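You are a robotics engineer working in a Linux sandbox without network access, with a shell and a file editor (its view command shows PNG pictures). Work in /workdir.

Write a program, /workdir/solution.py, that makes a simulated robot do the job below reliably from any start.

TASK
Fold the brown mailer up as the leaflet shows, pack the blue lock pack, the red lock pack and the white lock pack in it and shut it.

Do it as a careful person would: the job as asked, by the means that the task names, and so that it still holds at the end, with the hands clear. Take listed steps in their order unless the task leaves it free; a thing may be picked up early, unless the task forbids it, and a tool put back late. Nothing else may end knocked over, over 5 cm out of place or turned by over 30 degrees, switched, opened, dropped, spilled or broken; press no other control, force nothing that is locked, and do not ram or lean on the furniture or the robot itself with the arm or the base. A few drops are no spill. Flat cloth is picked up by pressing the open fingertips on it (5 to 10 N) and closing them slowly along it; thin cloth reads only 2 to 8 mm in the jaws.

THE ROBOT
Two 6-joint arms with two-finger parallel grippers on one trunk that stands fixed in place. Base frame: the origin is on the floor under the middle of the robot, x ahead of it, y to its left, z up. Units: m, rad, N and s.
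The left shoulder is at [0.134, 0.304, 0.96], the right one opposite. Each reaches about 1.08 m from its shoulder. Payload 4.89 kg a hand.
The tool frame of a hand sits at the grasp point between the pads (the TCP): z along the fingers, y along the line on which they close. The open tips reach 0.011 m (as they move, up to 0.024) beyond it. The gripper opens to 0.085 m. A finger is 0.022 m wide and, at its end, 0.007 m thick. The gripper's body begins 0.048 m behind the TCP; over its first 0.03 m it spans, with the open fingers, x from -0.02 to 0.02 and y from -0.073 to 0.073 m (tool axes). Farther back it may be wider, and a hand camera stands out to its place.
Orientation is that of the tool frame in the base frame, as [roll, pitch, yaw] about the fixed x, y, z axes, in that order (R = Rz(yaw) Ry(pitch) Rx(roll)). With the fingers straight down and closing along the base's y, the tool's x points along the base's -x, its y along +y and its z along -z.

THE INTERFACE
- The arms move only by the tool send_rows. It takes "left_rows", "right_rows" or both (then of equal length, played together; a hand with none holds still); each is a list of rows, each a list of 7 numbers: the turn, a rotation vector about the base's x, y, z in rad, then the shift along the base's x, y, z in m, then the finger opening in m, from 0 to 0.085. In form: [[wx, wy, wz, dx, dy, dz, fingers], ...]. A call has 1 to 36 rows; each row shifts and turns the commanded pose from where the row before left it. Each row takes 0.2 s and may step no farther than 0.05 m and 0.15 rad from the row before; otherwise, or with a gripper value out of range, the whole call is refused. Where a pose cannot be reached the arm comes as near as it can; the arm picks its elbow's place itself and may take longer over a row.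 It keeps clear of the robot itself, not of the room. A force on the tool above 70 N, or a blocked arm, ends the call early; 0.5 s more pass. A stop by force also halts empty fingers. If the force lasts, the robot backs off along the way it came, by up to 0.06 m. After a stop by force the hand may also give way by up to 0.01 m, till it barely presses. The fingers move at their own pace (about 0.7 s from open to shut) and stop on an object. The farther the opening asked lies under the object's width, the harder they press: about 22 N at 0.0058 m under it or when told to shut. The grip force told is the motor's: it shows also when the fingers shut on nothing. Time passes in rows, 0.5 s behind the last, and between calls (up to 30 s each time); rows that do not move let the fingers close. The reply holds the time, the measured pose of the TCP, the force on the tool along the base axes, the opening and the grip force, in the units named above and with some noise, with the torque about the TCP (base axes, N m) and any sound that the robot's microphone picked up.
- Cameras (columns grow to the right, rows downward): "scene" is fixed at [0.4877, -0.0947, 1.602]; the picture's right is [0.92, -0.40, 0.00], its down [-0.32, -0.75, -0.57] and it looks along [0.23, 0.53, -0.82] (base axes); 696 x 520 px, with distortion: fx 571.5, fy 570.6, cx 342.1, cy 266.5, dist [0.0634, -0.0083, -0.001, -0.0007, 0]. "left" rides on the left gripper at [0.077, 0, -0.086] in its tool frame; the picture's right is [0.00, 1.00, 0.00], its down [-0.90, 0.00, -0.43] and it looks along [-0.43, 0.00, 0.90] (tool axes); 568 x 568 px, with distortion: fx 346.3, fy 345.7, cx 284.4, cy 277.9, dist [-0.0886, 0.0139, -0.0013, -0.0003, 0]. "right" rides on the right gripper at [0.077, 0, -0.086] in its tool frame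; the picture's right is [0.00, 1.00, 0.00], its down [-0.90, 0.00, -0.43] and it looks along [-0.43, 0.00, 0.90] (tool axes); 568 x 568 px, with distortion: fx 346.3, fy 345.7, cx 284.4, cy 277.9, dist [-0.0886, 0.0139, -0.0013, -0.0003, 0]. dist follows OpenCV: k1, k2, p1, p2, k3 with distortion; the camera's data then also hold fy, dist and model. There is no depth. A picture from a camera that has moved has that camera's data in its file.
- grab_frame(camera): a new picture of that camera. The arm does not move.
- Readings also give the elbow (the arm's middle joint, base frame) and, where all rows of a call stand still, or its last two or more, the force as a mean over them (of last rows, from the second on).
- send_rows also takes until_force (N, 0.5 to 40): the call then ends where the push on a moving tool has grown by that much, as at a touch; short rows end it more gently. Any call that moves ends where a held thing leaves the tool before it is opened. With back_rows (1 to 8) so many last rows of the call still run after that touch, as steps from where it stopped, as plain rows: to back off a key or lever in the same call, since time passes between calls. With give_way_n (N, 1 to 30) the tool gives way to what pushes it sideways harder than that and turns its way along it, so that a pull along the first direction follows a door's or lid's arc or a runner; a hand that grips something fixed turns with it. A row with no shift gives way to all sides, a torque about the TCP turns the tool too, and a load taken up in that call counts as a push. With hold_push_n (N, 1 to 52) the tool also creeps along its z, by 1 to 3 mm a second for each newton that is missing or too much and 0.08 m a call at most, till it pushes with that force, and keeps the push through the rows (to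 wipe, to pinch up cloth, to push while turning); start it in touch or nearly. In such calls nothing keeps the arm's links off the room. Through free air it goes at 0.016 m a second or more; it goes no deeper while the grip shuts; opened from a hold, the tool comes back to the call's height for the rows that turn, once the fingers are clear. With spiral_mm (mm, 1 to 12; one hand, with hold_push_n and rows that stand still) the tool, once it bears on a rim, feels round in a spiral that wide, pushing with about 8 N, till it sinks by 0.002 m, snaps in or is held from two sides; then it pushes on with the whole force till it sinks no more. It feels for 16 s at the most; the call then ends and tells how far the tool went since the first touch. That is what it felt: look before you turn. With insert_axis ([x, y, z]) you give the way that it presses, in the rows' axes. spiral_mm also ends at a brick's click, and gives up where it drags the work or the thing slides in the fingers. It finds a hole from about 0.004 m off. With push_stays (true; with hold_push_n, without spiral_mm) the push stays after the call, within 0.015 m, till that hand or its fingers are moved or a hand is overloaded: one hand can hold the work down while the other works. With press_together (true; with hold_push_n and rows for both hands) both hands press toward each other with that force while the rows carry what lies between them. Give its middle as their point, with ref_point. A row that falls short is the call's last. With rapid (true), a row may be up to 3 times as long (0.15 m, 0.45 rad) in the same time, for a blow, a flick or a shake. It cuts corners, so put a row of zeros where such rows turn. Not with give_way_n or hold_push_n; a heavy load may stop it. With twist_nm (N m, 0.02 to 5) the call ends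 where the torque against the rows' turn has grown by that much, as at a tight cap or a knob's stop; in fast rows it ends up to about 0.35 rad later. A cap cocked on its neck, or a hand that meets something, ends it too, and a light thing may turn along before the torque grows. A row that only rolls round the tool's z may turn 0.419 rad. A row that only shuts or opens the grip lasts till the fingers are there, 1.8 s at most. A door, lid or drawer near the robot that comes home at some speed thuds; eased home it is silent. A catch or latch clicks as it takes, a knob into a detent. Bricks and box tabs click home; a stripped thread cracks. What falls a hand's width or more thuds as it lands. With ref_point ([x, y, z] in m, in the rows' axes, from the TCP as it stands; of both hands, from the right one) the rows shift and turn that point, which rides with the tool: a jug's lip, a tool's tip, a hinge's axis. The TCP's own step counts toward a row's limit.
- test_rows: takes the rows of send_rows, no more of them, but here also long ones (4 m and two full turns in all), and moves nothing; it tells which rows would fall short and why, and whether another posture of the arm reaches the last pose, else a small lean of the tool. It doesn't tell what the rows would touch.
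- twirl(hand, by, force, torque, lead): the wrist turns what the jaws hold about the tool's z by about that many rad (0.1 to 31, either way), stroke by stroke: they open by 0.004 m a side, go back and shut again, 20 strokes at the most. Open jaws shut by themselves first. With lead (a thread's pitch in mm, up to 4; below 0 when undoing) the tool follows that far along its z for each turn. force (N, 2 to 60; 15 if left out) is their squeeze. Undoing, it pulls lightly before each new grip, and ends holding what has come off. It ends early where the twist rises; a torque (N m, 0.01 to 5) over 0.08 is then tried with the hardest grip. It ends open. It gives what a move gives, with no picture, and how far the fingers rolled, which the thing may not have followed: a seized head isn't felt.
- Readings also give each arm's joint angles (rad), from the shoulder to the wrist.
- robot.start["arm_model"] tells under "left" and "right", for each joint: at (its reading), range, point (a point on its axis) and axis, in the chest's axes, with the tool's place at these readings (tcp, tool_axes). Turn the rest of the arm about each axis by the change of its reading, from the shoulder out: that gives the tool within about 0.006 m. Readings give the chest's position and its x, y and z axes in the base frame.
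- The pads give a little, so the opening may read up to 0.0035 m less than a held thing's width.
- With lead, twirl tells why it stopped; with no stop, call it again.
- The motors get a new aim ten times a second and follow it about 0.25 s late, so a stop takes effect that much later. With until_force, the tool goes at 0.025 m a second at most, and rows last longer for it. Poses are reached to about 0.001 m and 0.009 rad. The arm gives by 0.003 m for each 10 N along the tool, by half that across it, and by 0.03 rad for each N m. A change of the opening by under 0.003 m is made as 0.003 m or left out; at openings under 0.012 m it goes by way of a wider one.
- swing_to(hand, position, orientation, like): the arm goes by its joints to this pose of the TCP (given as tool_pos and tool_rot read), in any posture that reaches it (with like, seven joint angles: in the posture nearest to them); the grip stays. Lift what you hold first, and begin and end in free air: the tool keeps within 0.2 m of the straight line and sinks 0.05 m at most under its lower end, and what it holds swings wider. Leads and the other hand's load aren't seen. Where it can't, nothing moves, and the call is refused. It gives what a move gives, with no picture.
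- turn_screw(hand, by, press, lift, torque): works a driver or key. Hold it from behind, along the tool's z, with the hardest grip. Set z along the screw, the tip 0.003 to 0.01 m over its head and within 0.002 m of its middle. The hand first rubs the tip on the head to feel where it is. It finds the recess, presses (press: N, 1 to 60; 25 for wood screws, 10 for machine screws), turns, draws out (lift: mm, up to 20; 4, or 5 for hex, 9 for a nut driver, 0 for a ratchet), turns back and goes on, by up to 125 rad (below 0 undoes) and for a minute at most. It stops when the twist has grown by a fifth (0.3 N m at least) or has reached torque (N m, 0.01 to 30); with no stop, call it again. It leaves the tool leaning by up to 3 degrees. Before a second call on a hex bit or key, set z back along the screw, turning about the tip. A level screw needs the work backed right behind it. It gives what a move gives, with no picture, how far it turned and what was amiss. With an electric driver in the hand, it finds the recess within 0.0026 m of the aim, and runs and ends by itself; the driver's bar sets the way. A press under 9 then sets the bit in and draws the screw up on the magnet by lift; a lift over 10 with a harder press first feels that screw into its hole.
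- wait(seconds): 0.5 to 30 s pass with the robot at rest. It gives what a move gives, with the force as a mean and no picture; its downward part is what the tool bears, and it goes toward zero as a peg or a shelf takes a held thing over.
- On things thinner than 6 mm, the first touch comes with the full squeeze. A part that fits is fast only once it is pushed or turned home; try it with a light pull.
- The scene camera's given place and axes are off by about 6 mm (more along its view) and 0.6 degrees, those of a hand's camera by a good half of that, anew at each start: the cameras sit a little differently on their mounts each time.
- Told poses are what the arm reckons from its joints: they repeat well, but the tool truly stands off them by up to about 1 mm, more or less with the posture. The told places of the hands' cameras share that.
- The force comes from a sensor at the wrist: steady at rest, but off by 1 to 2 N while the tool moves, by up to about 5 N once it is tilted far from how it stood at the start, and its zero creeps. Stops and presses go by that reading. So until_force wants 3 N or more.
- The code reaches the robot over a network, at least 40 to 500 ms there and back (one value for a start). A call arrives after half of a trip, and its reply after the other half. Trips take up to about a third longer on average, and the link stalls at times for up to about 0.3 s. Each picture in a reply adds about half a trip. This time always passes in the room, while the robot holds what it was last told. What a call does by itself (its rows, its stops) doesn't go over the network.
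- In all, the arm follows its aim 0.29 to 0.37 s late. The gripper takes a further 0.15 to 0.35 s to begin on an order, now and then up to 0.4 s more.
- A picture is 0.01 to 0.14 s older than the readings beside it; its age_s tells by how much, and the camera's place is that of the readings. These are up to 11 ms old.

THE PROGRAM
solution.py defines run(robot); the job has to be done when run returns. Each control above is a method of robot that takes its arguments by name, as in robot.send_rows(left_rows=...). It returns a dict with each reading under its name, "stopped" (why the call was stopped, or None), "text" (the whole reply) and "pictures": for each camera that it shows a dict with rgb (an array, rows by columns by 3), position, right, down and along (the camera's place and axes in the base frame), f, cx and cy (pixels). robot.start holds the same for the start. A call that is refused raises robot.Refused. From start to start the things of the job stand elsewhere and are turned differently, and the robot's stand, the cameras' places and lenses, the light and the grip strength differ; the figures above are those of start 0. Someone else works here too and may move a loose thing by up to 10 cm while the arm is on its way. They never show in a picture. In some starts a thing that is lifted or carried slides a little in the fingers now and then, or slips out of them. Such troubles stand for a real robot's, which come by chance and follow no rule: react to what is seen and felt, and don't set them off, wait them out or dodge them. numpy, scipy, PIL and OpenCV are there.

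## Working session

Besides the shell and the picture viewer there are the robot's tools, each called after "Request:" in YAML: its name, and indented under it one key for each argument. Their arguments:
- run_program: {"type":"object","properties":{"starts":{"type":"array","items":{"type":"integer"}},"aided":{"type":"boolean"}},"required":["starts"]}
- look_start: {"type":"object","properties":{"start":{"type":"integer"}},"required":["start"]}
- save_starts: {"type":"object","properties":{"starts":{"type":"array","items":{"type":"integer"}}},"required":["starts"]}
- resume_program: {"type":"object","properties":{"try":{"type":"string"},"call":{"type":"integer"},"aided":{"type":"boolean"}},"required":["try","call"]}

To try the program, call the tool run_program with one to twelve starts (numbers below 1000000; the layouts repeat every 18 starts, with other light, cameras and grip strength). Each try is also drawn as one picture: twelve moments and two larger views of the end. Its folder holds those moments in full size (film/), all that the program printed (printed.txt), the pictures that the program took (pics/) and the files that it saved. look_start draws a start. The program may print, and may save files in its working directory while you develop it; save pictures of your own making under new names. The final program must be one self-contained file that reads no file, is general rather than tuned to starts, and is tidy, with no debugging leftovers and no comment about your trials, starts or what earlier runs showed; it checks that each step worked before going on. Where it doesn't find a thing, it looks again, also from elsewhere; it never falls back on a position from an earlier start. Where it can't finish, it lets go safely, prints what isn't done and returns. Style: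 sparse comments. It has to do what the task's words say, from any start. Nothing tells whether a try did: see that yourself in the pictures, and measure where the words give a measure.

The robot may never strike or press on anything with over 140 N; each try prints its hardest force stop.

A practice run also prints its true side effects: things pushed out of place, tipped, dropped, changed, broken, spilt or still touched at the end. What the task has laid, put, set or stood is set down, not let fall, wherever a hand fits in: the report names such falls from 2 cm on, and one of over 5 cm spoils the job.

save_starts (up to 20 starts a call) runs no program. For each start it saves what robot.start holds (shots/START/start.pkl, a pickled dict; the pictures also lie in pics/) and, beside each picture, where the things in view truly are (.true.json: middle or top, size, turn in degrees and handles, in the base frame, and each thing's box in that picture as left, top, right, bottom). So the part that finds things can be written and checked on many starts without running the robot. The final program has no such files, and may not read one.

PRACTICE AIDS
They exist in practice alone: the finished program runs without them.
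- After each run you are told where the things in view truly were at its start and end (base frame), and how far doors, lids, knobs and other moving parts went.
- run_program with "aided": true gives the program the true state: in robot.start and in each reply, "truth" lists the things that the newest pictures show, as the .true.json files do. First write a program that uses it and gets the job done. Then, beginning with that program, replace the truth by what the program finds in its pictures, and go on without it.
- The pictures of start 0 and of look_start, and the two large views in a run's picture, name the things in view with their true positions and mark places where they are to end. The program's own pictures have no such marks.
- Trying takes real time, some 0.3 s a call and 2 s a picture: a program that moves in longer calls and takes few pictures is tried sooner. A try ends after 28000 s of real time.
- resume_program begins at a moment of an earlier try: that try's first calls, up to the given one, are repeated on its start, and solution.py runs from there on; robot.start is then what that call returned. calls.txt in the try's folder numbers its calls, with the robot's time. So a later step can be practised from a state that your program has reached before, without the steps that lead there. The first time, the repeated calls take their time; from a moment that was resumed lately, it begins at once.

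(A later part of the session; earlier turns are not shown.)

```bash
cd /workdir/dev && cat see.py fit.py packs.py
```

```text
class View:
    """One picture with its camera."""

    def __init__(self, picture, camera, mount, screens):
        self.picture, self.camera, self.mount, self.tinted = picture, camera, mount, None
        self.told = np.array([picture[k] for k in ('right', 'down', 'along')], float)
        self.eye = 1000 * np.array(picture['position'])
        centres, radii = screens
        apart = np.linalg.norm(centres - self.eye, axis=1) > radii + 5
        self.screens = centres[apart] - self.eye, radii[apart]
        self.rgb = np.asarray(picture['rgb'], np.float32)
        self.logs = np.log(cv2.GaussianBlur(self.rgb, (0, 0), 0.8) + 8)
        self.yellow = self.logs[..., 1] - self.logs[..., 2]
        channels = np.dstack([self.logs.mean(2), 3 * self.yellow, 3 * (self.logs[..., 0] - self.logs[..., 1])])
        channels[..., 1:] = cv2.GaussianBlur(channels[..., 1:], (0, 0), 0.8)
        dx, dy = (cv2.Sobel(channels, -1, *order, scale=1 / 8) for order in ((1, 0), (0, 1)))
        self.tensor = cv2.GaussianBlur(np.dstack([dot(dx, dx), dot(dx, dy), dot(dy, dy)]), (0, 0), 0.8)
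        self.busy = 0.02 + 0.6 * cv2.GaussianBlur(np.sqrt(self.tensor[..., 0] + self.tensor[..., 2]), (0, 0), 7)
        self.free = np.zeros(self.yellow.shape, np.uint8)
        self.free[4:-4, 4:-4] = 1
        for centre, radius in zip(*self.screens):
            ring = unit(np.cross(centre, [self.told[0] * cos(a) + self.told[1] * sin(a) for a in range(0, 360, 30)]))
            if centre @ self.told[2] > 10:
                cv2.fillConvexPoly(self.free, cv2.convexHull(self.project(self.eye + centre + 1.05 * radius * ring).astype(np.int32)), 0)

    def project(self, points, mount=None):
        mount = self.mount if mount is None else mount
        p = (points - self.eye) @ self.told.T
        p = p + np.cross(np.radians(mount[3:]), p) + mount[:3]
        z = np.maximum(p[..., 2], 1.0)
        x, y = np.clip(p[..., 0] / z, -1.3, 1.3), np.clip(p[..., 1] / z, -1.3, 1.3)
        k1, k2, p1, p2, k3 = self.picture['dist']
        r2 = x * x + y * y
        k = 1 + r2 * (k1 + r2 * (k2 + r2 * k3))
        return np.stack([self.picture['f'] * (x * k + 2 * p1 * x * y + p2 * (r2 + 2 * x * x)) + self.picture['cx'],
                         self.picture['fy'] * (y * k + p1 * (r2 + 2 * y * y) + 2 * p2 * x * y) + self.picture['cy']], -1)

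    def clear(self, uv):
        """Which pixels lie in the picture and show no part of the robot."""
        at = np.clip(uv, 0, np.array(self.free.shape[::-1]) - 1).astype(int)
        return self.free[at[..., 1], at[..., 0]] > 0

    def contrast(self, uv, way, steps, raw=False):
        """How strongly the picture changes along a way, at steps from each pixel; unless raw, against the clutter around it."""
        xx, xy, yy = np.moveaxis(self.sample(self.tensor, uv[:, None] + steps[:, None] * way[:, None]), -1, 0)
        x, y = way[:, :1], way[:, 1:]
        return np.sqrt(np.maximum(xx * x * x + 2 * xy * x * y + yy * y * y, 1e-6)) / (1 if raw else self.sample(self.busy, uv[:, None]))

    def tints(self):
        self.tinted = self.tinted or pack_tints(self)
        return self.tinted

    def sample(self, image, uv):
        uv = uv.astype(np.float32)
        return cv2.remap(image, uv[..., 0], uv[..., 1], cv2.INTER_LINEAR, borderMode=cv2.BORDER_REPLICATE)


class Chart:
    """A square of the bench plane seen from above: where it is bare bench and where card."""

    def __init__(self, views, frame, half, cell):
        self.frame, self.cell = frame, cell
        self.n = int(half / cell)
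        x, y = np.meshgrid(*[cell * np.arange(-self.n, self.n + 1.0)] * 2)
        self.points = frame.at(np.stack([x, y, 0 * x], -1))
        self.layers = []
        for view in views:
            uv = view.project(self.points)
            seen = view.clear(uv)
            yellow, logs = view.sample(view.yellow, uv), view.sample(view.logs, uv)
            bare = (yellow > 0.52) & (logs[..., 1] > 3.8)
            card = (yellow > 0.12) & ~bare & (np.abs(logs[..., 0] - logs[..., 1] - 0.15) < 0.2) & (logs[..., 1] > 3.6)
            self.layers.append((view, seen, seen & bare, seen & card))

    def cells(self, points):
        return self.frame.local(points)[..., :2] / self.cell + self.n

    def bare(self):
        """Cells that most of the views over them show as bare bench."""
        return 2 * sum(layer[2].astype(int) for layer in self.layers) > sum(layer[1].astype(int) for layer in self.layers)

    def seen(self):
        return np.any([layer[1] for layer in self.layers], 0)


def spot_mailer(views, middle, half, angles, yaws):
    """The pose near the middle at which the mailer's outline best parts card from bare bench, and how well."""
    cell, n = 4.0, 75
    chart, best = Chart(views, Frame(middle, 0), half + n * cell, cell), (-1.0, None)
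    shapes = [np.array([(x, y, BOARD) for x, y in PANELS[name][3]]) @ R.T + t for name, (R, t) in folded(angles).items()]
    for yaw in yaws:
        total = 0
        for view, _, bare, card in chart.layers:
            shadow = np.zeros((2 * n + 1, 2 * n + 1), np.uint8)
            for shape in shapes:
                p = Frame(middle, yaw).at(shape)
                p = view.eye + (p - view.eye) * ((view.eye[2] - middle[2]) / np.maximum(view.eye[2] - p[:, 2:], 50))
                cv2.fillPoly(shadow, [np.round((p - middle)[:, :2] / cell + n).astype(np.int32)], 1)
            ring = cv2.dilate(shadow, np.ones((9, 9))) - shadow
            rim = shadow - cv2.erode(shadow, np.ones((9, 9)))
            inside = (shadow / shadow.sum() + rim / rim.sum()).astype(np.float32) / 2
            total = total + cv2.matchTemplate(bare.astype(np.float32), (ring / ring.sum() - 1.5 * inside).astype(np.float32), cv2.TM_CCORR) \
                + cv2.matchTemplate(card.astype(np.float32), inside, cv2.TM_CCORR) * 0.6
        _, score, _, at = cv2.minMaxLoc(total / (1.6 * len(views)))
        if score > best[0]:
            best = score, Frame(middle + cell * vec(at[0] + n - chart.n, at[1] + n - chart.n, 0), yaw)
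    return best


def bench_edge(views, near, robot):
    """The frame on the bench's front edge, abreast of a point, with y into the bench."""
    chart = Chart(views, Frame(near, 0), 480, 2.0)
    bare = cv2.morphologyEx(chart.bare().astype(np.uint8), cv2.MORPH_OPEN, np.ones((3, 3)))
    inner = cv2.erode(chart.seen().astype(np.uint8), np.ones((7, 7))) > 0
    border = chart.points[(bare > cv2.erode(bare, np.ones((3, 3)))) & inner] - near
    solid = chart.points[cv2.erode(bare, np.ones((5, 5))) > 0][::20] - near
    if len(border) < 100 or len(solid) < 50:
        return None
    best = 0, 0.0, 0.0
    for a in bearing(near - robot) + np.arange(-88, 88, 0.5):
        depth, front = border @ heading(a), np.percentile(solid @ heading(a), 0.5)
        for offset in front - np.arange(0, 16, 2):
            best = max(best, (np.count_nonzero(np.abs(depth - offset) < 2.5), a, offset))
    count, a, offset = best
    if count < 70:
        return None
    edge = Frame(near + offset * heading(a), a - 90)
    for width in (4, 2.5, 2.5):
        p = edge.local(border + near)
        p = p[np.abs(p[:, 1]) < width]
        slope, shift = np.polyfit(p[:, 0], p[:, 1], 1)
        edge = edge.sub(0, shift, math.degrees(slope))
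    return edge.sub(0, -1)


NAMES_OF = list(PANELS)
CREASES = NAMES_OF[1:]


def blank_map():
    """The flat blank on a grid of half millimetres: the number of the panel there, else -1."""
    grid = np.full((960, 960), -1, np.int16)
    for i, (_, _, _, outline) in enumerate(PANELS.values()):
        cv2.fillPoly(grid, [np.round(2 * np.array(outline) + 480).astype(np.int32)], i)
    return grid


BLANK = blank_map()


def panel_at(p):
    cell = np.clip(2 * p[..., :2] + 480.5, 0, 959).astype(int)
    return BLANK[cell[..., 1], cell[..., 0]]


def lineage(name):
    return [] if name is None else [name] + lineage(PANELS[name][0])


def blank_edges(spacing=5):
    """Points on the cuts and creases of the flat blank: place, outward way, panel and, at a crease, the panel beyond it."""
    rows = []
    for i, (name, (parent, _, _, outline)) in enumerate(PANELS.items()):
        corners = np.array([(x, y, BOARD / 2) for x, y in outline])
        for a, b in zip(corners, np.roll(corners, -1, 0)):
            out = np.cross(b - a, UP) / norm(b - a)
            out *= np.sign(out @ (a - corners.mean(0))) if name != 'front' else np.sign(cv2.contourArea(np.float32(outline), True))
            n = round(norm(b - a) / spacing)
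            for p in a + np.outer((np.arange(n) + 0.5) / max(n, 1), b - a):
                j = panel_at(p + 1.2 * out)
                if j < 0 or NAMES_OF[j] != parent:
                    rows.append((p, out, i, j if j >= 0 and PANELS[NAMES_OF[j]][0] == name else -1))
    return [np.array(column) for column in zip(*rows)]


EDGE, EDGE_OUT, EDGE_PANEL, EDGE_CHILD = blank_edges()
FACES = [p[np.all([panel_at(p + 4 * heading(a)) == i for a in (0, 90, 180, 270)], 0)] for i, p in enumerate(SURFACE.values())]
FACE, FACE_PANEL = np.vstack(FACES), np.repeat(np.arange(len(FACES)), [len(p) for p in FACES])
MOVED_BY = {crease: np.array([crease in lineage(name) for name in PANELS]) for crease in CREASES}


class Shape:
    """The mailer in one pose with its creases at given angles."""

    def __init__(self, M, angles):
        self.M, self.angles = M, angles
        R, t = map(np.array, zip(*folded(angles).values()))
        self.R, self.t = M.R @ R, M.at(t)

    def place(self, points, panels):
        return dot(self.R[panels], points[:, None]) + self.t[panels]

    def hidden(self, eye, points, *own):
        """Which points lie behind a panel other than their own."""
        start = dot(self.R.transpose(0, 2, 1), (eye - self.t)[:, None])[:, None]
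        way = (points - eye) @ self.R
        share = (BOARD / 2 - start[..., 2]) / np.where(np.abs(way[..., 2]) < 1e-6, 1e-6, way[..., 2])
        number = np.arange(len(self.R))[:, None]
        hit = (share > 0) & (share < 0.993) & (panel_at(start + share[..., None] * way) == number)
        return np.all([hit] + [number != panels for panels in own], 0).any(0)

    def outline(self, view):
        """The edges that a view should show: their places, their pixels and the way across them, their panels, and which are cuts."""
        points, R, child = self.place(EDGE, EDGE_PANEL), self.R[EDGE_PANEL], self.R[EDGE_CHILD]
        out, onward, normal = dot(R, EDGE_OUT[:, None]), dot(child, EDGE_OUT[:, None]), R[..., 2]
        ray, along, cut = unit(points - view.eye), np.cross(normal, out), EDGE_CHILD < 0
        across = unit(np.cross(along, ray))
        across *= np.where(dot(across, out) < 0, -1, 1)[:, None]
        corner = unit(normal + child[..., 2])
        crease = np.where(dot(across, onward)[:, None] < 0, across, -1.2 * corner * np.sign(dot(corner, ray))[:, None])
        shown = (cut | (dot(out, onward) < 0.8)) & (np.abs(dot(along, ray)) < 0.95) & ~self.hidden(view.eye, points, EDGE_PANEL, EDGE_CHILD)
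        points = points + 1.2 * np.where(cut[:, None], normal * np.sign(dot(across, normal))[:, None], crease)
        uv, ahead, beside = view.project(np.stack([points, points + along, points + across]))
        way = unit((ahead - uv) @ np.array([[0, 1], [-1, 0]]))
        way *= np.sign(dot(way, beside - uv))[:, None]
        shown &= view.clear(uv)
        return points[shown], uv[shown], way[shown], EDGE_PANEL[shown], cut[shown]

    def score(self, views):
        """Evidence for this shape: edges where it has them, and no bare bench where it has card."""
        total = 0.0
        for view in views:
            _, uv, way, _, cut = self.outline(view)
            if len(uv):
                total += np.clip(np.log(view.contrast(uv, way, vec(-1.5, 0, 1.5)).max(1)), -0.7, 1.0) @ np.where(cut, 1.0, 0.4)
            uv = view.project(self.place(FACE, FACE_PANEL))
            total -= 2.5 * np.count_nonzero(view.clear(uv) & (view.sample(view.yellow, uv[None])[0] > 0.6))
        return total

    def swing(self, crease, points, panels):
        """How the points move for each degree of a crease."""
        i, (_, hinge, out, _) = NAMES_OF.index(crease), PANELS[crease]
        axis, pivot = self.R[i] @ vec(out[1], -out[0], 0), self.R[i] @ vec(*hinge, BOARD / 2) + self.t[i]
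        return np.radians(np.cross(axis, points - pivot)) * MOVED_BY[crease][panels, None]


def settle(shape, views, free, radii, calibrate=False):
    """Draws the shape's outline on to the nearest edges in the views; in calibrating, also the bench height and the mounts."""
    first, cameras = shape, sorted({view.camera for view in views}) if calibrate else []
    mounts = [next(view.mount for view in views if view.camera == camera) for camera in cameras]
    stiff = np.concatenate([[1e-3, 1e-3, 1e-3, 1e-3 if calibrate else 1e6], [0.01] * len(free)] + [[1, 1, 1, 80, 80, 80]] * len(cameras))
    for radius in radii:
        rows, misses, weights = [], [], []
        for view in views:
            points, uv, way, panels, cut = shape.outline(view)
            if not len(uv):
                continue
            steps = np.linspace(-radius, radius, 2 * min(radius, 8) + 5 + 2 * max(0, radius - 8) // 2)
            profile = np.log(view.contrast(uv, way, steps, raw=True))
            peak = (profile[:, 1:-1] >= profile[:, :-2]) & (profile[:, 1:-1] > profile[:, 2:])
            best = np.argmax(profile[:, 1:-1] - 1.2 * (steps[1:-1] / radius) ** 2 - 9 * ~peak, 1)
            a, b, c = (profile[np.arange(len(uv)), best + k] for k in (0, 1, 2))
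            misses.append(steps[best + 1] + np.clip((c - a) / np.maximum(4 * b - 2 * a - 2 * c, 1e-6), -0.5, 0.5) * (steps[1] - steps[0]))
            weights.append(np.clip(np.exp(b) / 0.25, 0, 1) * peak.any(1) * (b > np.log(0.04)) * np.where(cut, 1.0, 0.4))
            moves = [ALONG_X, heading(90), np.radians(np.cross(UP, points - shape.M.o)), UP] + [shape.swing(crease, points, panels) for crease in free]
            shifted = [view.project(points + move) for move in moves]
            shifted += [view.project(points, view.mount + step) if camera == view.camera else uv for camera in cameras for step in np.eye(6)]
            rows.append(dot(np.array(shifted) - uv, way).T)
        if not rows:
            return shape, 0.0
        J, miss, weight = np.vstack(rows), np.concatenate(misses), np.concatenate(weights)
        drift = np.concatenate([np.zeros(4), [shape.angles.get(c, 0) - first.angles.get(c, 0) for c in free]] + mounts)
        change = np.zeros(J.shape[1])
        for scale in (radius / 2, radius / 3, radius / 4, radius / 4):
            w = weight / (1 + ((miss - J @ change) / max(scale, 0.7)) ** 2)
            change = np.linalg.solve(J.T * w @ J + np.diag(stiff), J.T * w @ miss - stiff * drift)
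        for i, mount in enumerate(mounts):
            mount += change[4 + len(free) + 6 * i:][:6]
        angles = {**shape.angles, **{crease: float(shape.angles.get(crease, 0) + d) for crease, d in zip(free, change[4:])}}
        shape = Shape(Frame(shape.M.o + change[[0, 1, 3]], shape.M.yaw + change[2]), angles)
    return shape, float(np.mean((np.abs(miss - J @ change) < 1.5) & (weight > 0)))


SIDE_FORMS = [(a, 0, 0) for a in range(-10, 101, 10)] + [(90, 85, 93)] \
    + [(a, b, c) for a in range(30, 91, 10) for b, c in ((20, 20), (35, 40), (48, 62), (62, 85))]


def crease_trials(angles):
    """Sets of other angles to try, from the base outwards; ears under a rolled side and flaps under the lid are left alone."""
    def each(crease, low, high):
        return [{crease: a} for a in range(low, high, 4)]

    tuck = angles.get('tuck', 0)
    yield [{'back': a, 'lid': b} for a in range(0, 105, 4) for b in {angles.get('lid', 0), -20 * a / 90}]
    yield each('front', 0, 112)
    yield [{'lid': a, 'tuck': b} for a in range(-60, 96, 3) for b in ({tuck, 50, 90} if tuck > 20 else {tuck})]
    for s in (-1, 1):
        yield [dict(zip((('outer', s), ('top', s), ('inner', s)), form)) for form in SIDE_FORMS]
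    for crease in in_sight(angles):
        if crease == 'tuck' or crease[0] in ('wing', 'front ear', 'back ear'):
            yield each(crease, -44, 124)


def in_sight(angles):
    """The creases whose angle the pictures can tell. The top of a side is too narrow for that."""
    creases = ['front', 'back', 'lid'] + ['tuck'] * (angles.get('lid', 0) < 75)
    for s in (-1, 1):
        creases += [('outer', s), ('inner', s)] + [('wing', s)] * (angles.get('lid', 0) < 60)
        creases += [('front ear', s), ('back ear', s)] * (angles.get(('inner', s), 0) < 75)
    return creases


def refold(shape, views):
    """Changes each crease where the views clearly speak for it."""
    score = shape.score(views)
    for trials in crease_trials(shape.angles):
        shapes = [Shape(shape.M, {**shape.angles, **trial}) for trial in trials]
        scores = [other.score(views) for other in shapes]
        if max(scores) > score + 6:
            shape, score = shapes[np.argmax(scores)], max(scores)
    return shape


def track(views, guesses):
    """The shape near one of the guesses that fits the views best, and the share of its outline that they bear out."""
    starts, best = list(guesses), (None, 0.0)
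    for guess in guesses:
        spotted = spot_mailer(views, guess.M.o, 48, guess.angles, guess.M.yaw + np.arange(-16, 17, 4))[1]
        starts += [settle(Shape(M, guess.angles), views, [], (14, 8, 5, 3))[0] for M in (guess.M, spotted)]
    starts.sort(key=lambda start: -start.score(views))
    for shape in starts[:1] + list(guesses) + starts[1:3]:
        for radii in ((10, 6, 4, 3), (5, 3, 2, 2)):
            shape = refold(shape, views)
            shape, quality = settle(shape, views, in_sight(shape.angles), radii)
        if quality >= best[1]:
            best = shape, quality
        if quality > GOOD_FIT + 0.08:
            break
    return best


GOOD_FIT = 0.6


def ramp(x, zero, one):
    return np.clip((x - zero) / (one - zero), 0, 1)


def pack_tints(view):
    """For each pixel, how much it looks like each kind of lock; white also stands for the labels."""
    bench = view.logs[(view.yellow > 0.52) & (view.free > 0)]
    r, g, b = np.moveaxis(view.logs - (np.median(bench, 0) if len(bench) > 3000 else vec(5.3, 5.11, 4.34)) + vec(0.19, 0, -0.77), -1, 0)
    plain, pale = ramp(g - b, 0.26, 0.1), ramp(g, -0.62, -0.4)
    red = plain * ramp(r - g - (g - b) / 2, 0.1, 0.22)
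    blue = ramp(r - b, 0.08, -0.08) * (1 - pale) * ramp(g, -1.35, -1.05)
    return {'red': np.float32(red), 'blue': np.float32(blue), 'white': np.float32(plain * pale * (1 - red))}


class PackFinder:
    """Finds the pack of one colour in some views, leaving out what the mailer hides."""

    def __init__(self, views, colour, shape, edge):
        self.views, self.shape, self.edge = views, shape, edge
        self.own = [view.tints()[colour] for view in views]
        self.like = [np.maximum(own, view.tints()['white']) for own, view in zip(self.own, views)]

    def shown(self, view, points):
        uv = view.project(points)
        return uv, view.clear(uv) & ~self.shape.hidden(view.eye, points)

    def top(self, P):
        """How many views show the pack's top, and how far it has the pack's colour and pattern."""
        points = P.at([(x * P.width, y, P.height - 1) for x in (-0.3, -0.1, 0.1, 0.3) for y in range(-26, 27, 4)])
        sums = np.zeros(4)
        for view, own, like in zip(self.views, self.own, self.like):
            uv, shown = self.shown(view, points)
            if shown.any():
                own, like, light = (view.sample(image, uv[None])[0][shown] for image in (own, like, view.logs))
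                sums += shown.mean() * vec(1, own.mean(), like.mean(), light[:, 1].std())
        own, like, pattern = sums[1:] / max(sums[0], 0.01)
        return sums[0], ramp(min(like, 2.2 * own), 0.45, 0.85) * ramp(pattern, 0.02, 0.1)

    def rim(self, P, width):
        """How much more like the pack the pictures are just inside its outline than just outside."""
        corners = P.at([(a * (P.width / 2 - 1.8), b * 30.5, P.height - z) for a in (-1, 1) for b in (-1, 1) for z in (1.5, 5)])
        total, count, shares = 0.0, 4.0, np.linspace(0.06, 0.94, 8)[:, None, None]
        for view, like in zip(self.views, self.like):
            ring = corners[cv2.convexHull(np.float32(view.project(corners)), returnPoints=False)[:, 0]]
            sides = np.roll(ring, -1, 0) - ring
            points, sides = (ring + shares * sides).reshape(-1, 3), np.tile(sides, (len(shares), 1))
            out = np.cross(sides, unit(points - view.eye))
            weight = np.linalg.norm(out, axis=1) / 32 * self.shown(view, points)[1]
            out = unit(out) * np.sign(dot(out, points - corners.mean(0)))[:, None]
            values = view.sample(like, view.project(points[:, None] + width * vec(-1, -0.6, -0.2, 0.2, 0.6, 1)[:, None] * out[:, None]))
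            total, count = total + weight @ values @ vec(1, 1, 1, -1, -1, -1) / 3, count + weight.sum()
        return total / count

    def refine(self, P):
        for step in (4, 2, 1, 0.5):
            width = max(2.5, 2 * step)
            best = self.rim(P, width)
            for _ in range(6):
                near = [P.shifted(*(k * step * move)) for k in (-1, 1) for move in np.diag([1, 1, 2])]
                scores = [self.rim(Q, width) for Q in near]
                if max(scores) <= best:
                    break
                P, best = near[np.argmax(scores)], max(scores)
        return P

    def rate(self, P):
        seen, colour = self.top(P)
        return float(min(seen / 0.6, 1) * colour * self.rim(P, 9))

    def candidates(self, middle, half):
        chart = Chart([], Frame(middle + (PACK_HEIGHT - 2) * UP, 0), half + 48, 3.0)
        own, like, count = np.zeros((3, *chart.points.shape[:2]), np.float32)
        for view, *maps in zip(self.views, self.own, self.like):
            uv = view.project(chart.points)
            shown = view.clear(uv) & (np.abs(self.edge.local(chart.points)[..., 1] - 200) < 230)
            own, like, count = own + view.sample(maps[0], uv) * shown, like + view.sample(maps[1], uv) * shown, count + shown
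        own, like, scores = own / (count + 0.3), like / (count + 0.3), []
        grid = 3.0 * np.dstack([*np.meshgrid(*[np.arange(-16, 17)] * 2), np.zeros((33, 33))])
        for yaw in range(0, 180, 15):
            beyond = (np.abs(grid @ turn(UP, yaw)) - (15, 31, 0))[..., :2].max(-1)
            inside, ring = (np.float32(mask / mask.sum()) for mask in (beyond < 0, (beyond > 4) & (beyond < 14)))
            filled, coloured, round_it = (cv2.matchTemplate(a, b, cv2.TM_CCORR) for a, b in ((like, inside), (own, inside), (like, ring)))
            scores.append(np.minimum(filled, 2.2 * coloured) * (1 - round_it))
        best, yaws = np.max(scores, 0), 15 * np.argmax(scores, 0)
        for _ in range(3):
            _, score, _, (x, y) = cv2.minMaxLoc(best)
            if score > 0.12:
                yield Pack(vec(*chart.points[y + 16, x + 16, :2], middle[2]), yaws[y, x])
            cv2.circle(best, (x, y), 9, 0, -1)

    def find(self, middle, half):
        """The best pack near the middle, flat or on its side, and how well it matches."""
        found = [self.refine(Pack(P.o, P.yaw, width)) for P in self.candidates(middle, half) for width in (PACK_WIDTH, PACK_HEIGHT)]
        return max(((self.rate(P) - 0.05 * (P.height > P.width), P) for P in found), key=lambda f: f[0], default=(0.0, None))
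```

```bash
cd /workdir/dev && cat aid.py r_aided.py s6.py res.sh mk.sh mont.py; cat ../runs/048_start60/printed.txt | head -80; ls ../runs/048_start60/pics | tail -50
```

```text
# ---- development harness (never part of the final program) ----
import pickle, base64, traceback, builtins
def print(*a, **k):
    with open('log.txt', 'a') as f: builtins.print(*a, file=f)
NAMES = {'front': 'front wall', 'back': 'back wall', 'lid': 'lid', 'tuck': 'tuck flap'}
for _s, _n in ((-1, 'left '), (1, 'right ')):
    NAMES.update({(k, _s): _n + v for k, v in {'front ear': 'front ear', 'back ear': 'back ear', 'wing': 'lid wing', 'outer': 'outer wall', 'top': 'wall top', 'inner': 'inner wall'}.items()})
def short(k): return k[:2] if isinstance(k, str) else 'LR'[k[1] > 0] + ''.join(w[0] for w in k[0].split())
def show(a): return ' '.join(f'{short(k)}={a[k]:.0f}' for k in NAMES if k in a and abs(a[k]) > 2)
def tframe(t): return Frame(vec(1000 * t['centre'][0], 1000 * t['centre'][1], 740), t['yaw'])
def tpack(t, z=740): return Pack(vec(1000 * t['centre'][0], 1000 * t['centre'][1], z), t['yaw'], 22 if 60 < t['tilt'] < 120 else 34)
class Spy:
    def __init__(self, robot, calls=0):
        self.robot, self.start, self.Refused, self.calls, self.truth, self.fresh = robot, robot.start, robot.Refused, calls, {}, {}
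        self.take(robot.start)
    def loud(self): return False
    def take(self, rep):
        tr = rep.get('truth')
        if isinstance(tr, dict): tr = tr.get('things', tr)
        self.newest = {t['name'].replace('brown mailer ', ''): t for t in tr or []}
        self.truth.update(self.newest); self.fresh.update(self.newest)
    def __getattr__(self, name):
        def call(**k):
            rep = getattr(self.robot, name)(**k); self.calls += 1
            if name == 'grab_frame': self.take(rep)
            else:
                odd = [l for l in rep['text'].split('\n') if l.startswith('heard')]
                odd += [l[:170] for l in rep['text'].split('\n') if 'out of reach' in l]
                if odd or rep['stopped'] and ('left the tool' not in rep['stopped'] or self.loud()): print(f"   [{self.calls}]", (rep['stopped'] or '').replace('stopped in ', '').replace('the force on the tool changed by as much as was asked', 'touch')[:50], *odd)
            return rep
        return call
def plain(v):
    if isinstance(v, Pack): return ('K', v.o.tolist(), v.yaw, v.width)
    if isinstance(v, (list, set)): return list(v)
    if isinstance(v, Frame): return ('F', v.o.tolist(), v.yaw)
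    if isinstance(v, Pose): return ('P', v.tip.tolist(), v.R.tolist(), v.gap)
    if isinstance(v, np.ndarray): return ('A', np.round(v, 3).tolist())
    if isinstance(v, dict): return {k: plain(x) for k, x in v.items()}
    return v
def fancy(v):
    if isinstance(v, tuple) and v and v[0] == 'K': return Pack(*v[1:])
    if isinstance(v, tuple) and v and v[0] == 'F': return Frame(v[1], v[2])
    if isinstance(v, tuple) and v and v[0] == 'P': return Pose(v[1], np.array(v[2]), v[3])
    if isinstance(v, tuple) and v and v[0] == 'A': return np.array(v[1])
    if isinstance(v, dict): return {k: fancy(x) for k, x in v.items()}
    return v
_track, _settle, QUAL = track, settle, []
def track(views, guesses):
    S, q = _track(views, guesses); QUAL.append(round(q, 2)); return S, q
def settle(*a, **k):
    S, q = _settle(*a, **k); settle.q = q; return S, q
class Logged(Job):
    count, label, shown, snaps = 0, '', {}, []
    def __init__(self, robot):
        Job.__init__(self, robot); robot.loud = lambda: self.rig.carrying
    def snap(self, camera):
        v = Job.snap(self, camera); v.truth = self.robot.newest
        v.raw = {h: plain(self.rig.measured(h)) for h in HANDS}; self.snaps = self.snaps + [v]
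        return v
    def state(self):
        d = {k: v for k, v in vars(self).items() if k not in ('rig', 'robot', 'snaps', 'seen') and not callable(v)}
        d['aim'], d['bench'], d['calls'] = self.rig.aim, self.rig.bench, self.robot.calls
        return plain(d)
    def restore(self, d):
        d = fancy(d); self.rig.aim, self.rig.bench, self.robot.calls = d.pop('aim'), d.pop('bench'), d.pop('calls')
        vars(self).update(d); self.tries = Counter(d.get('tries', {})); self.locked, self.passed = set(self.locked), set(self.passed); self.seen = Shape(self.M, dict(self.angles)); self.expect({})
    def record(self, kind, views, state=None, **more):
        self.count += 1
        pickle.dump(dict(kind=kind, label=self.label, state=state or self.state(), truth=dict(self.robot.fresh), base=self.rig.base, **more,
                         views=[(v.camera, v.picture, v.raw, v.truth) for v in views]), open(f'rec{self.count:03d}.pkl', 'wb'))
    def true_state(self):
        T = self.robot.fresh
        return (tframe(T['brown mailer']) if 'brown mailer' in T else None), {k: T[v]['now'] for k, v in NAMES.items() if v in T}
    def keep(self):
        pickle.dump(self.state(), open(f'state{self.robot.calls:04d}.pkl', 'wb'))
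    def calibrate(self):
        self.snaps = []
        try: return Job.calibrate(self)
        finally:
            self.record('first', self.snaps[:1]); self.record('calibrate', self.snaps[-8:]); M = self.true_state()[0]
            print('calibrate', len(self.snaps), round(settle.q, 2), round(self.rig.bench, 1), M and self.M and np.round(M.local(self.M.o)[:2], 1))
    def survey(self):
        Job.survey(self); self.record('packs', self.snaps[-10:]); self.keep()
    def look(self):
        before, M0, self.snaps, self.robot.fresh, QUAL[:] = self.state(), self.M, [], {}, []
        try: Job.look(self)
        finally: self.record('follow', self.snaps, before)
        M, a = self.true_state(); d = M0.local(self.M.o); new = {k: v for k, v in self.angles.items() if abs(v - self.shown.get(k, 0)) > 4}; self.shown = {**self.shown, **new}
        line = f"[{self.robot.calls} t={self.rig.last['time']:.0f} r{self.count}] {self.label}: B{np.round(self.B.local(self.M.o)[:2])} {wrap(self.M.yaw - self.B.yaw):.0f} off({d[0]:.0f},{d[1]:.0f},{wrap(self.M.yaw - M0.yaw):.0f}) q{QUAL} {show(new)}"
        if M and (norm((M.o - self.M.o)[:2]) > 2.2 or abs(wrap(M.yaw - self.M.yaw)) > 1.2): line += f' POSE ERR {np.round(M.local(self.M.o)[:2], 1)} {wrap(self.M.yaw - M.yaw):.1f}'
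        e = {k: self.angles.get(k, 0) - v for k, v in a.items()}
        for k in in_sight(self.angles):
            if k in e and abs(e[k] + (e.get(('top', k[1]), 0) if k[0] == 'inner' else 0)) > (3.5 if k in ('front', 'back', 'lid') else 7): line += f' ERR {short(k)}={a[k]:.0f}{e[k]:+.0f}'
        if self.label.startswith('pack'): line += ' ' + ' '.join(f'{c[0]}{np.round(self.M.local(self.packs[c].o)[:2])}' for c in self.packed)
        if self.label.startswith('shut'): line += ' true ' + show({k: v for k, v in a.items() if k in ('lid', 'tuck', 'back')})
        print(line); self.keep()
    def confirm(self):
        self.snaps = []
        try: Job.confirm(self)
        finally:
            if settle.q < .55: print('   confirm', round(settle.q, 2)); self.record('confirm', self.snaps)
    def sight_pack(self, c, views, middle, half):
        old = self.packs.get(c); ok = Job.sight_pack(self, c, views, middle, half); P = self.packs.get(c); t = [v.truth[c + ' lock pack'] for v in views if c + ' lock pack' in v.truth]
        if not ok: print(f'   [{self.robot.calls}] {c} not sighted within {half} in {len(views)} views'); self.record('pack', views, colour=c)
        elif t and (norm((tpack(t[-1]).o - P.o)[:2]) > 4.5 or tpack(t[-1]).width != P.width): print(f'   [{self.robot.calls}] {c} PACK ERR', np.round(tpack(t[-1]).local(P.o)[:2]), P.width, t[-1]['tilt']); self.record('pack', views, colour=c)
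        elif old and norm(old.o - P.o) > 16 and half != 60: print(f'   [{self.robot.calls}] {c} found {norm(old.o - P.o):.0f} mm away')
        return ok
    def choose_places(self, chart):
        Job.choose_places(self, chart); edge = self.B
        print('edge', round(edge.o @ edge.R[:, 1], 1), round(edge.yaw, 2), [round(F.o @ edge.R[:, 0]) for F in (edge, self.S, self.F[-1], self.F[1], self.G)], round(wrap(self.G.yaw - edge.yaw)), self.lid_side, self.near)
def tagged(cls, name):
    f = getattr(cls, name)
    def g(self, *a):
        label = self.label = name + ''.join(f' {x}' for x in a if isinstance(x, (int, str)))
        try: return f(self, *a)
        finally: self.label = label
    setattr(cls, name, g)
for _n in 'drag carry fold_wall fold_ears square_back roll_side lock_side fold_wing fold_tuck shut pack move_aside'.split(): tagged(Logged, _n)
def peek(job, tag, h, *cams):
    job.robot.fresh = {}
    for c in cams or (h, 'scene'): job.snap(c)
    M, a = job.true_state(); rig = job.rig
    print(' ', tag, show({k: v for k, v in a.items() if k in WATCH}), 'M', np.round(job.M.local(M.o)[:2]) if M else None, round(wrap(M.yaw - job.M.yaw)) if M else '', 'F', np.round(rig.force(h) @ job.M.R, 1), 'err', np.round((rig.measured(h, rig.aim[h].gap).tip - rig.aim[h].tip) @ job.M.R, 1), f'gap {rig.gap(h):.1f}')
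WATCH = ('lid', 'tuck', 'back', ('wing', 1), ('wing', -1))
def resumed(robot, cls=None):
    job = (cls or Logged)(Spy(robot)); job.restore(STATE); return job
def watched(job, every=1):
    go = job.rig.go
    def g(h, *poses, **o):
        n = len(poses)
        for i in range(0, n, max(5, n // 3) if n > 6 else n):
            go(h, *poses[i:i + (max(5, n // 3) if n > 6 else n)], **{**o, 'rest': max(2, o.get('rest', 0))})
            if o.get('step', 45) <= 20 or n > 3 and o.get('swing') != 8.5: peek(job, f'{h[0]}{n}', h)
    job.rig.go = g
    return go
def run(robot):
    job = Logged(Spy(robot))
    try: job.survey(); job.work(); builtins.print('DONE')
    except Trouble as t: job.withdraw(); builtins.print('FAILED', t, job.label, job.robot.calls)
WATCH = ('front', 'back', ('outer', 1), ('top', 1), ('inner', 1), ('front ear', 1), ('back ear', 1))
def run(robot):
    job = resumed(robot); rig = job.rig; go = rig.go; n = [0]
    def g(h, *poses, **o):
        go(h, *poses, **{**o, 'rest': max(2, o.get('rest', 0))})
        if h == 'right': peek(job, f'{job.robot.calls} {np.round(job.M.local(poses[-1].tip))}', h, 'left', 'scene'); print('      tilt', job.robot.fresh.get('brown mailer', {}).get('tilt'))
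    rig.go = g
    job.park = lambda h: rig.travel(h, job.gaze(h, job.M.at(60, 0, 25), 330, job.B.yaw - 90 - 50, 50))
    try: job.roll_side(1)
    except Trouble as t: print(t)
#!/bin/bash
# res.sh RUN CALL snippet.py [more files before the harness]
cd /workdir/dev; f=$(ls ../runs/$1*/state$(printf %04d $2).pkl); sn=$3; shift 3
python3 - $f > /tmp/state.py <<'P'
import sys,base64,zlib
print('import zlib\nSTATE = pickle.loads(zlib.decompress(base64.b64decode(%r)))' % base64.b64encode(zlib.compress(open(sys.argv[1],'rb').read())))
P
./mk.sh core.py model.py see.py fit.py packs.py poses.py job.py "$@" aid.py /tmp/state.py $sn
#!/bin/bash
cd /workdir/dev; cat "$@" > /workdir/solution.py; python3 -m py_compile /workdir/solution.py
import sys,cv2,numpy as np
out,cols,w=sys.argv[1],int(sys.argv[2]),int(sys.argv[3]); ims=[]
for f in sys.argv[4:]:
    im=cv2.imread(f)
    if 'left' in f.split('/')[-1] or 'right' in f.split('/')[-1]: pass
    im=cv2.resize(im,(w,int(im.shape[0]*w/im.shape[1])),interpolation=cv2.INTER_AREA); cv2.putText(im,f.split('/')[-1][:-4],(4,16),0,.5,(0,0,255),1); ims.append(im)
h=max(i.shape[0] for i in ims); ims=[np.vstack([i,np.zeros((h-i.shape[0],w,3),np.uint8)]) for i in ims]
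ims+=[np.zeros_like(ims[0])]*(-len(ims)%cols)
cv2.imwrite(out,np.vstack([np.hstack(ims[i:i+cols]) for i in range(0,len(ims),cols)]))
247_scene.json
247_scene.png
249_left.json
249_left.png
250_scene.json
250_scene.png
252_left.json
252_left.png
253_scene.json
253_scene.png
255_left.json
255_left.png
256_scene.json
256_scene.png
258_left.json
258_left.png
259_scene.json
259_scene.png
261_left.json
261_left.png
262_scene.json
262_scene.png
264_left.json
264_left.png
265_scene.json
265_scene.png
267_left.json
267_left.png
268_scene.json
268_scene.png
271_left.json
271_left.png
272_scene.json
272_scene.png
275_left.json
275_left.png
276_scene.json
276_scene.png
278_left.json
278_left.png
279_scene.json
279_scene.png
281_left.json
281_left.png
282_scene.json
282_scene.png
284_left.json
284_left.png
285_scene.json
285_scene.png
```

```bash
cd /workdir/runs/048_start60 && cat log.txt; ls pics | grep png | tr '\n' ' '
```

```text
  185 [183. -38. -33.] fr=84 ba=82 Rfe=95 Rbe=93 M [1. 0.] 0 F [-0.1 -0.2 -2.6] err [-0.1  0.6  0.8] gap 0.0
      tilt 0
  188 [98. -0. 77.] fr=84 ba=82 Rfe=95 Rbe=93 Ro=83 Rt=6 Ri=5 M [1. 0.] 0 F [ 0.3 -0.3 -3.2] err [0.2 0.3 0.7] gap 0.0
      tilt 0
  191 [112.  -0.  58.] fr=84 ba=82 Rfe=95 Rbe=93 Ro=84 Rt=5 Ri=4 M [1. 0.] 0 F [ 0.5 -0.4 -2.2] err [-0.2  0.6  1. ] gap 39.9
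      tilt 0
  194 [77. -0. 47.] fr=84 ba=82 Rfe=108 Rbe=103 Ro=92 Rt=48 Ri=11 M [1. 0.] 0 F [ 3.  -0.6 -1.4] err [0.1 0.2 1.9] gap 41.3
      tilt 0
  202 [70. -0. 33.] fr=84 ba=83 Rfe=95 Rbe=92 Ro=90 Rt=89 Ri=38 M [-12.   0.] 0 F [-0.9 -0.7  3.5] err [-0.4  0.8  1.1] gap 40.3
      tilt 0
  205 [74.  0. 26.] fr=84 ba=84 Rfe=92 Rbe=89 Ro=89 Rt=93 Ri=51 M [-10.   0.] 0 F [-1.9 -0.6  2.7] err [-0.7  0.5  0.8] gap 34.3
      tilt 0
  208 [77.  0. 21.] fr=84 ba=84 Rfe=90 Rbe=89 Ro=88 Rt=94 Ri=55 M [-1. -1.] 0 F [-2.  -1.1  2.3] err [-0.2  0.3 -0.1] gap 25.9
      tilt 0
  211 [80. -0. 17.] fr=84 ba=84 Rfe=89 Rbe=89 Ro=89 Rt=94 Ri=66 M [-1.  0.] 0 F [-4.  -1.   5.4] err [-1.3  0.6  2.1] gap 19.6
      tilt 0
  214 [84.  0. 15.] fr=84 ba=84 Rfe=89 Rbe=89 Ro=88 Rt=90 Ri=73 M [1. 0.] 0 F [-5.2 -0.2  9.5] err [-2.1  0.8  3.6] gap 18.9
      tilt 0
  217 [85.  0. 15.] fr=84 ba=84 Rfe=89 Rbe=89 Ro=88 Rt=85 Ri=80 M [1. 0.] 0 F [-6.4 -2.7 13.1] err [-2.4  1.   4. ] gap 17.1
      tilt 0
  220 [85.  0.  3.] fr=84 ba=84 Rfe=89 Rbe=89 Ro=88 Rt=84 Ri=81 M [1. 0.] 0 F [-7.2 -6.5 38.1] err [-2.6  1.2 14.9] gap 17.5
      tilt 0
  223 [85.  0. 14.] fr=84 ba=84 Rfe=89 Rbe=89 Ro=87 Rt=81 Ri=65 M [ 9. -1.] 1 F [-1.3 -0.9  0.4] err [-0.6  0.  -0.2] gap 36.7
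      tilt 0
  226 [85.  0. 84.] fr=84 ba=84 Rfe=86 Rbe=86 Ro=67 Rt=64 Ri=54 M [ 23. -57.] 22 F [-1.1 -1.2 -0.1] err [-0.1  0.  -0.9] gap 36.7
      tilt 49
   [229]  heard: thud
  230 [84.  3. 55.]  M [-174. -274.] -47 F [-1.2 -0.4 -0. ] err [0.2 0.2 0. ] gap 0.0
      tilt 125
  234 [84.  3. 40.]  M [-174. -274.] -47 F [-1.   0.1 -0.2] err [ 0.3  0.1 -0.7] gap 0.0
      tilt 125
  237 [84.  3. 34.]  M [-174. -274.] -47 F [-0.8 -0.6  0.3] err [ 0.1 -0.1 -0.4] gap 0.0
      tilt 125
  240 [84.  3. 28.]  M [-174. -274.] -47 F [-0.8 -0.4 -0. ] err [ 0.1 -0.1 -0.1] gap 0.0
      tilt 125
  243 [84.  3. 22.]  M [-174. -274.] -47 F [-0.3 -0.5 -0.2] err [ 0.2  0.1 -0.5] gap 0.0
      tilt 125
the right hand found nothing to press on
214_right.png 223_left.png 224_right.png 226_left.png 227_scene.png 229_left.png 230_scene.png 232_left.png 233_scene.png 235_left.png 236_scene.png 243_left.png 244_scene.png 246_left.png 247_scene.png 249_left.png 250_scene.png 252_left.png 253_scene.png 255_left.png 256_scene.png 258_left.png 259_scene.png 261_left.png 262_scene.png 264_left.png 265_scene.png 267_left.png 268_scene.png 271_left.png 272_scene.png 275_left.png 276_scene.png 278_left.png 279_scene.png 281_left.png 282_scene.png 284_left.png 285_scene.png 
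```

```bash
cd /workdir/dev && python3 - <<'P'
import cv2,numpy as np
R='../runs/048_start60/pics/'
ims=[]
for n in (235,243,246,249,252,255,258,261,264):
    im=cv2.imread(R+f'{n}_left.png')
    im=im[130:400,150:450]
    im=cv2.resize(im,None,fx=1.7,fy=1.7,interpolation=cv2.INTER_CUBIC); cv2.putText(im,str(n),(4,20),0,.7,(0,0,255),2); ims.append(im)
cv2.imwrite('m0.png',np.vstack([np.hstack(ims[i:i+3]) for i in range(0,9,3)]))
P
```

```text
(no output)
```

View /workdir/dev/m0.png

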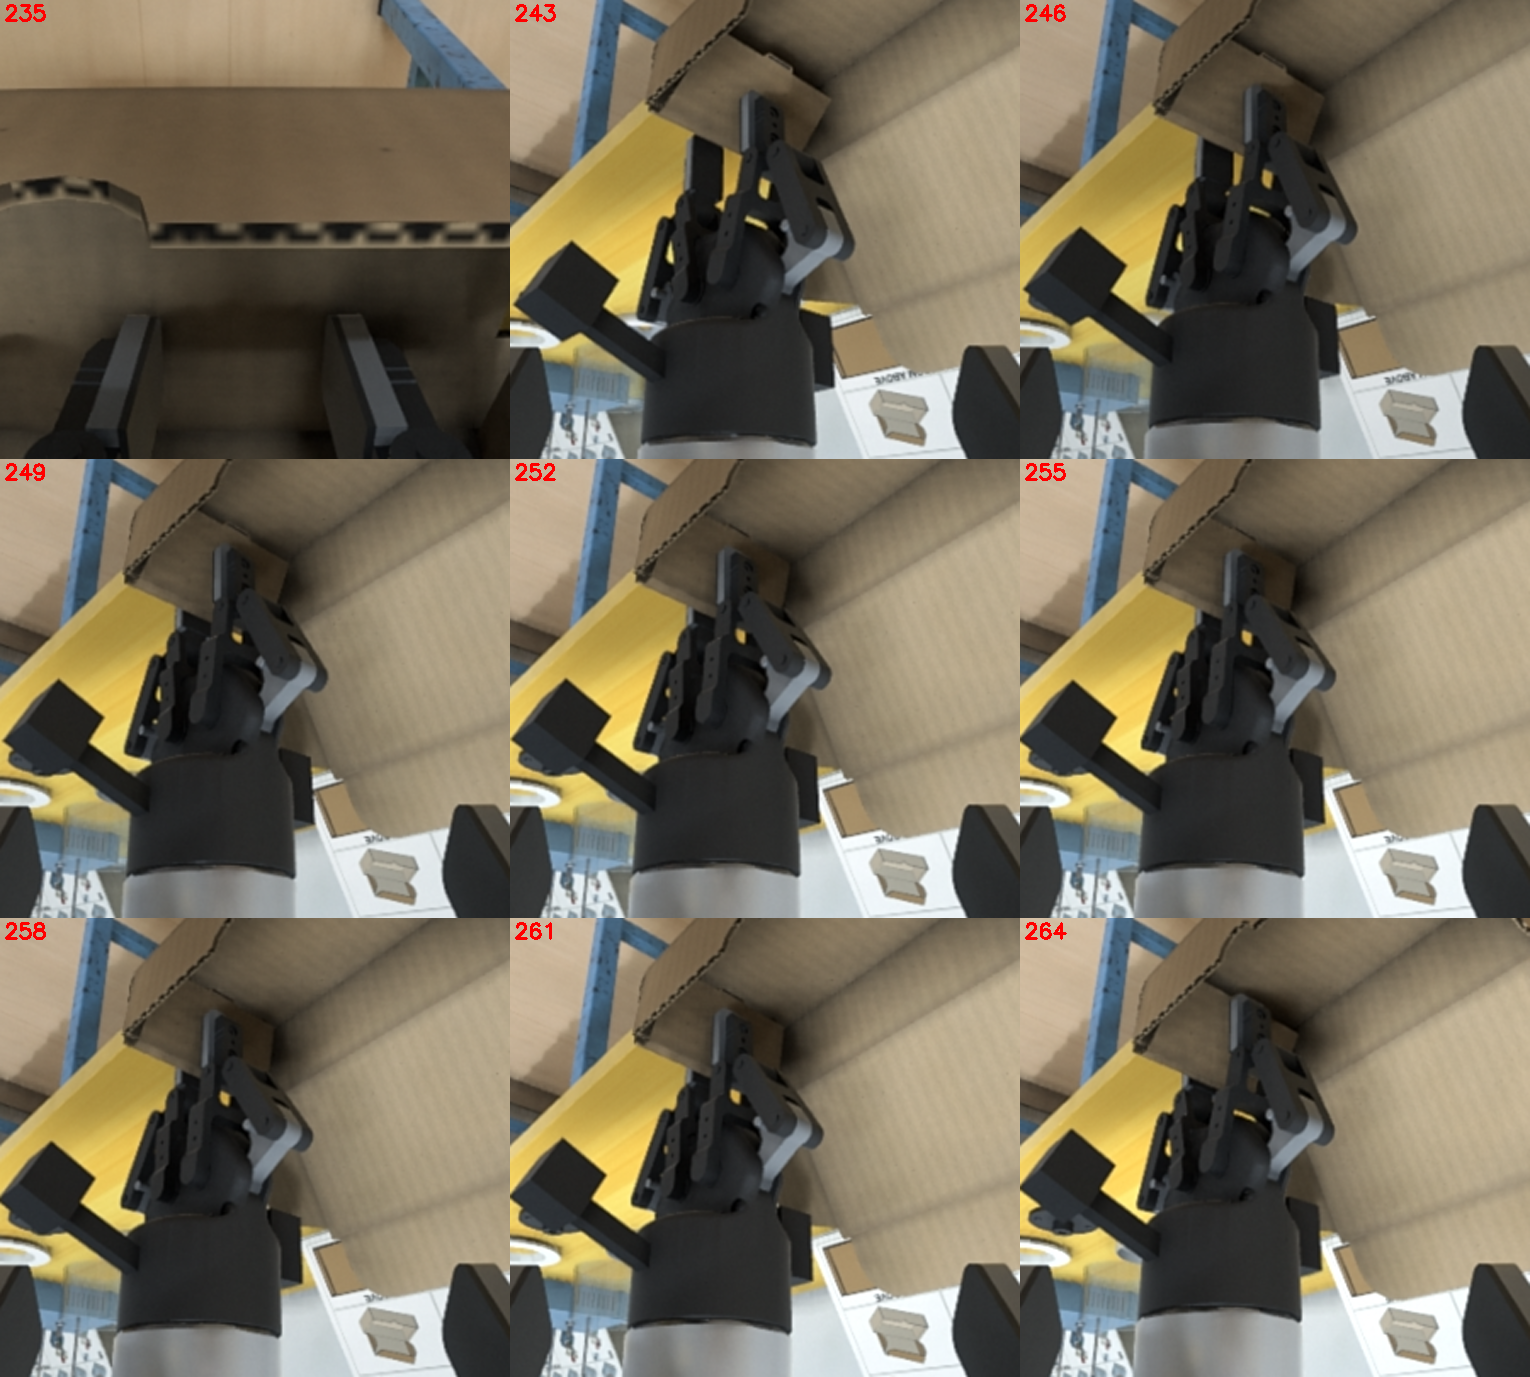

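```bash
cd /workdir/runs && ls | tail -32; for d in 045* 046*; do echo == $d; cat $d/log.txt | cut -c1-170 | head -50; done
```

```text
036_start20
036_start21
036_start22
036_start25
036_start28
036_start29
036_start30
036_start31
036_start32
036_start34
037_start29
038_start38
038_start39
038_start40
038_start41
038_start43
038_start47
038_start50
038_start52
039_start43
040_start43
041_start43
042_start39
043_start39
044_start39
045_start39
046_start39
047_start55
047_start56
047_start60
047_start65
048_start60
== 045_start39
[271 t=603 r24] roll_side 1: B[31. 12.] 0 off(0,0,0) tilt=0 li=-16 Ro=52 Rt=48 Ri=62
  l1 fr=86 ba=90 Rt=48 M [0. 0.] 0 F [ 0.3  0.3 -0.2] err [-0.2  0.2  0.4] gap 35.6
  l1 fr=86 ba=90 Rt=48 M [0. 0.] 0 F [ 0.5 -4.2 20.8] err [-0.1  0.2  8.6] gap 37.2
  l1 fr=86 ba=90 Rt=48 M [0. 0.] 0 F [ 0.6 -5.2 26.1] err [-0.1  0.3 10.9] gap 37.9
  r1 fr=86 ba=90 Ro=52 Rt=48 Ri=62 M [0. 0.] 0 F [-0.5 -1.1  0.7] err [-0.4 -1.6  0.2] gap 40.5
  r2 fr=86 ba=90 Ro=74 Rt=53 Ri=69 M [0. 0.] 0 F [1.5 0.  3.3] err [ 0.4 -0.8  1.5] gap 41.2
  r9 fr=87 ba=90 Ro=78 Rt=49 Ri=76 M [-3.  1.] 0 F [-0.2 -0.3  1.4] err [ 0.2 -0.   0.5] gap 40.5
  r9 fr=90 ba=89 Ro=81 Rt=50 Ri=81 M [-5.  1.] 0 F [ 0.3 -0.  -0.2] err [ 0.3 -0.2 -0.2] gap 40.7
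  r1 fr=90 ba=89 Ro=87 Rt=64 Ri=86 M [-2.  1.] 0 F [-0.8 -0.4  1.1] err [0.1 0.1 0.4] gap 32.8
  r1 fr=90 ba=89 Ro=88 Rt=67 Ri=92 M [0. 1.] 0 F [-0.9  0.1 -0.2] err [ 0.2 -0.2  0.2] gap 23.9
  r1 fr=90 ba=89 Ro=89 Rt=71 Ri=101 M [1. 1.] 0 F [-0.9 -0.  -0. ] err [ 0.2 -0.2 -0.3] gap 14.4
  r1 fr=90 ba=89 Ro=90 Rt=70 Ri=110 M [1. 1.] 0 F [-1.2 -0.1  0.1] err [ 0.8 -0.3 -0.1] gap 9.2
  r1 fr=90 ba=89 Ro=90 Rt=70 Ri=108 M [2. 1.] 0 F [-0.8 -0.1  0.2] err [0.1 0.  0. ] gap 0.0
  r1 fr=90 ba=89 Ro=90 Rt=70 Ri=108 M [2. 1.] 0 F [ 2.1 -3.3 19.7] err [-0.7 -0.2 11.2] gap 0.0
  r1 fr=90 ba=89 Ro=90 Rt=70 Ri=108 M [2. 1.] 0 F [ 2.8 -4.1 23.6] err [-0.9 -0.2 13.2] gap 0.0
[336 t=672 r27] roll_side 1: B[33. 13.] 0 off(2,1,0) tilt=0 Ro=90 Rt=70 Ri=108
== 046_start39
[271 t=603 r24] roll_side 1: B[31. 12.] 0 off(0,0,0) tilt=0 li=-16 Ro=52 Rt=48 Ri=62
  l1 fr=86 ba=90 Rt=48 M [0. 0.] 0 F [ 0.1  0.4 -0.3] err [-0.4  0.3  0.4] gap 35.6
  l1 fr=86 ba=90 Rt=48 M [0. 0.] 0 F [ 0.5 -4.1 20.8] err [-0.3  0.3  8.7] gap 37.2
  l1 fr=86 ba=90 Rt=48 M [0. 0.] 0 F [ 0.6 -4.8 24. ] err [-0.3  0.4 10.8] gap 37.7
  r1 fr=86 ba=90 Ro=52 Rt=48 Ri=62 M [0. 0.] 0 F [-0.5 -0.7  0.8] err [-0.2 -0.   0.4] gap 40.5
  r2 fr=86 ba=90 Ro=75 Rt=53 Ri=69 M [0. 0.] 0 F [ 1.3 -1.1  3. ] err [0.2 0.3 1.5] gap 41.2
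  r9 fr=87 ba=90 Ro=77 Rt=49 Ri=75 M [-3.  0.] 0 F [-0.2  0.5  1.4] err [ 0.3 -0.7  0.6] gap 40.5
  r9 fr=90 ba=89 Ro=81 Rt=50 Ri=81 M [-5.  0.] 0 F [ 0.1  0.2 -0.4] err [ 0.3 -0.2 -0.2] gap 40.7
  r1 fr=90 ba=89 Ro=85 Rt=58 Ri=84 M [-4.  0.] 0 F [-1.4  0.2  1.2] err [ 0.  -0.3 -0.1] gap 34.4
  r1 fr=90 ba=89 Ro=87 Rt=64 Ri=88 M [-1.  1.] 0 F [-1.4 -0.   1. ] err [-0.6  0.2  0. ] gap 26.7
  r1 fr=90 ba=89 Ro=88 Rt=70 Ri=94 M [0. 1.] 0 F [-1.  -0.4  0.3] err [-0.3  0.2  0. ] gap 19.6
  r1 fr=90 ba=89 Ro=89 Rt=71 Ri=104 M [0. 1.] 0 F [-2.2  0.3  2.7] err [-0.1 -0.3  0.9] gap 12.5
  r1 fr=90 ba=89 Ro=90 Rt=70 Ri=110 M [1. 1.] 0 F [-1.8 -0.1  2.4] err [0.4 0.4 0.7] gap 9.2
  r1 fr=90 ba=89 Ro=90 Rt=76 Ri=104 M [1. 1.] 0 F [-0.4 -0.4  8.5] err [0.3 0.6 3.5] gap 9.2
  r1 fr=90 ba=89 Ro=90 Rt=76 Ri=103 M [2. 1.] 0 F [-0.8  0.4  0.2] err [-0.3 -0.   0. ] gap 0.0
   [328]  heard: click
  r1 fr=90 ba=89 Ro=90 Rt=94 Ri=85 M [2. 1.] 0 F [-1.1 -2.1 16.6] err [-1.6 -0.3  9. ] gap 0.0
  r1 fr=90 ba=89 Ro=90 Rt=94 Ri=85 M [2. 1.] 0 F [ 0.4 -3.3 23.1] err [-1.7 -0.3 12.9] gap 0.0
[342 t=680 r27] roll_side 1: B[33. 13.] 0 off(2,1,0) tilt=0 Ro=89 Rt=94 Ri=85
```

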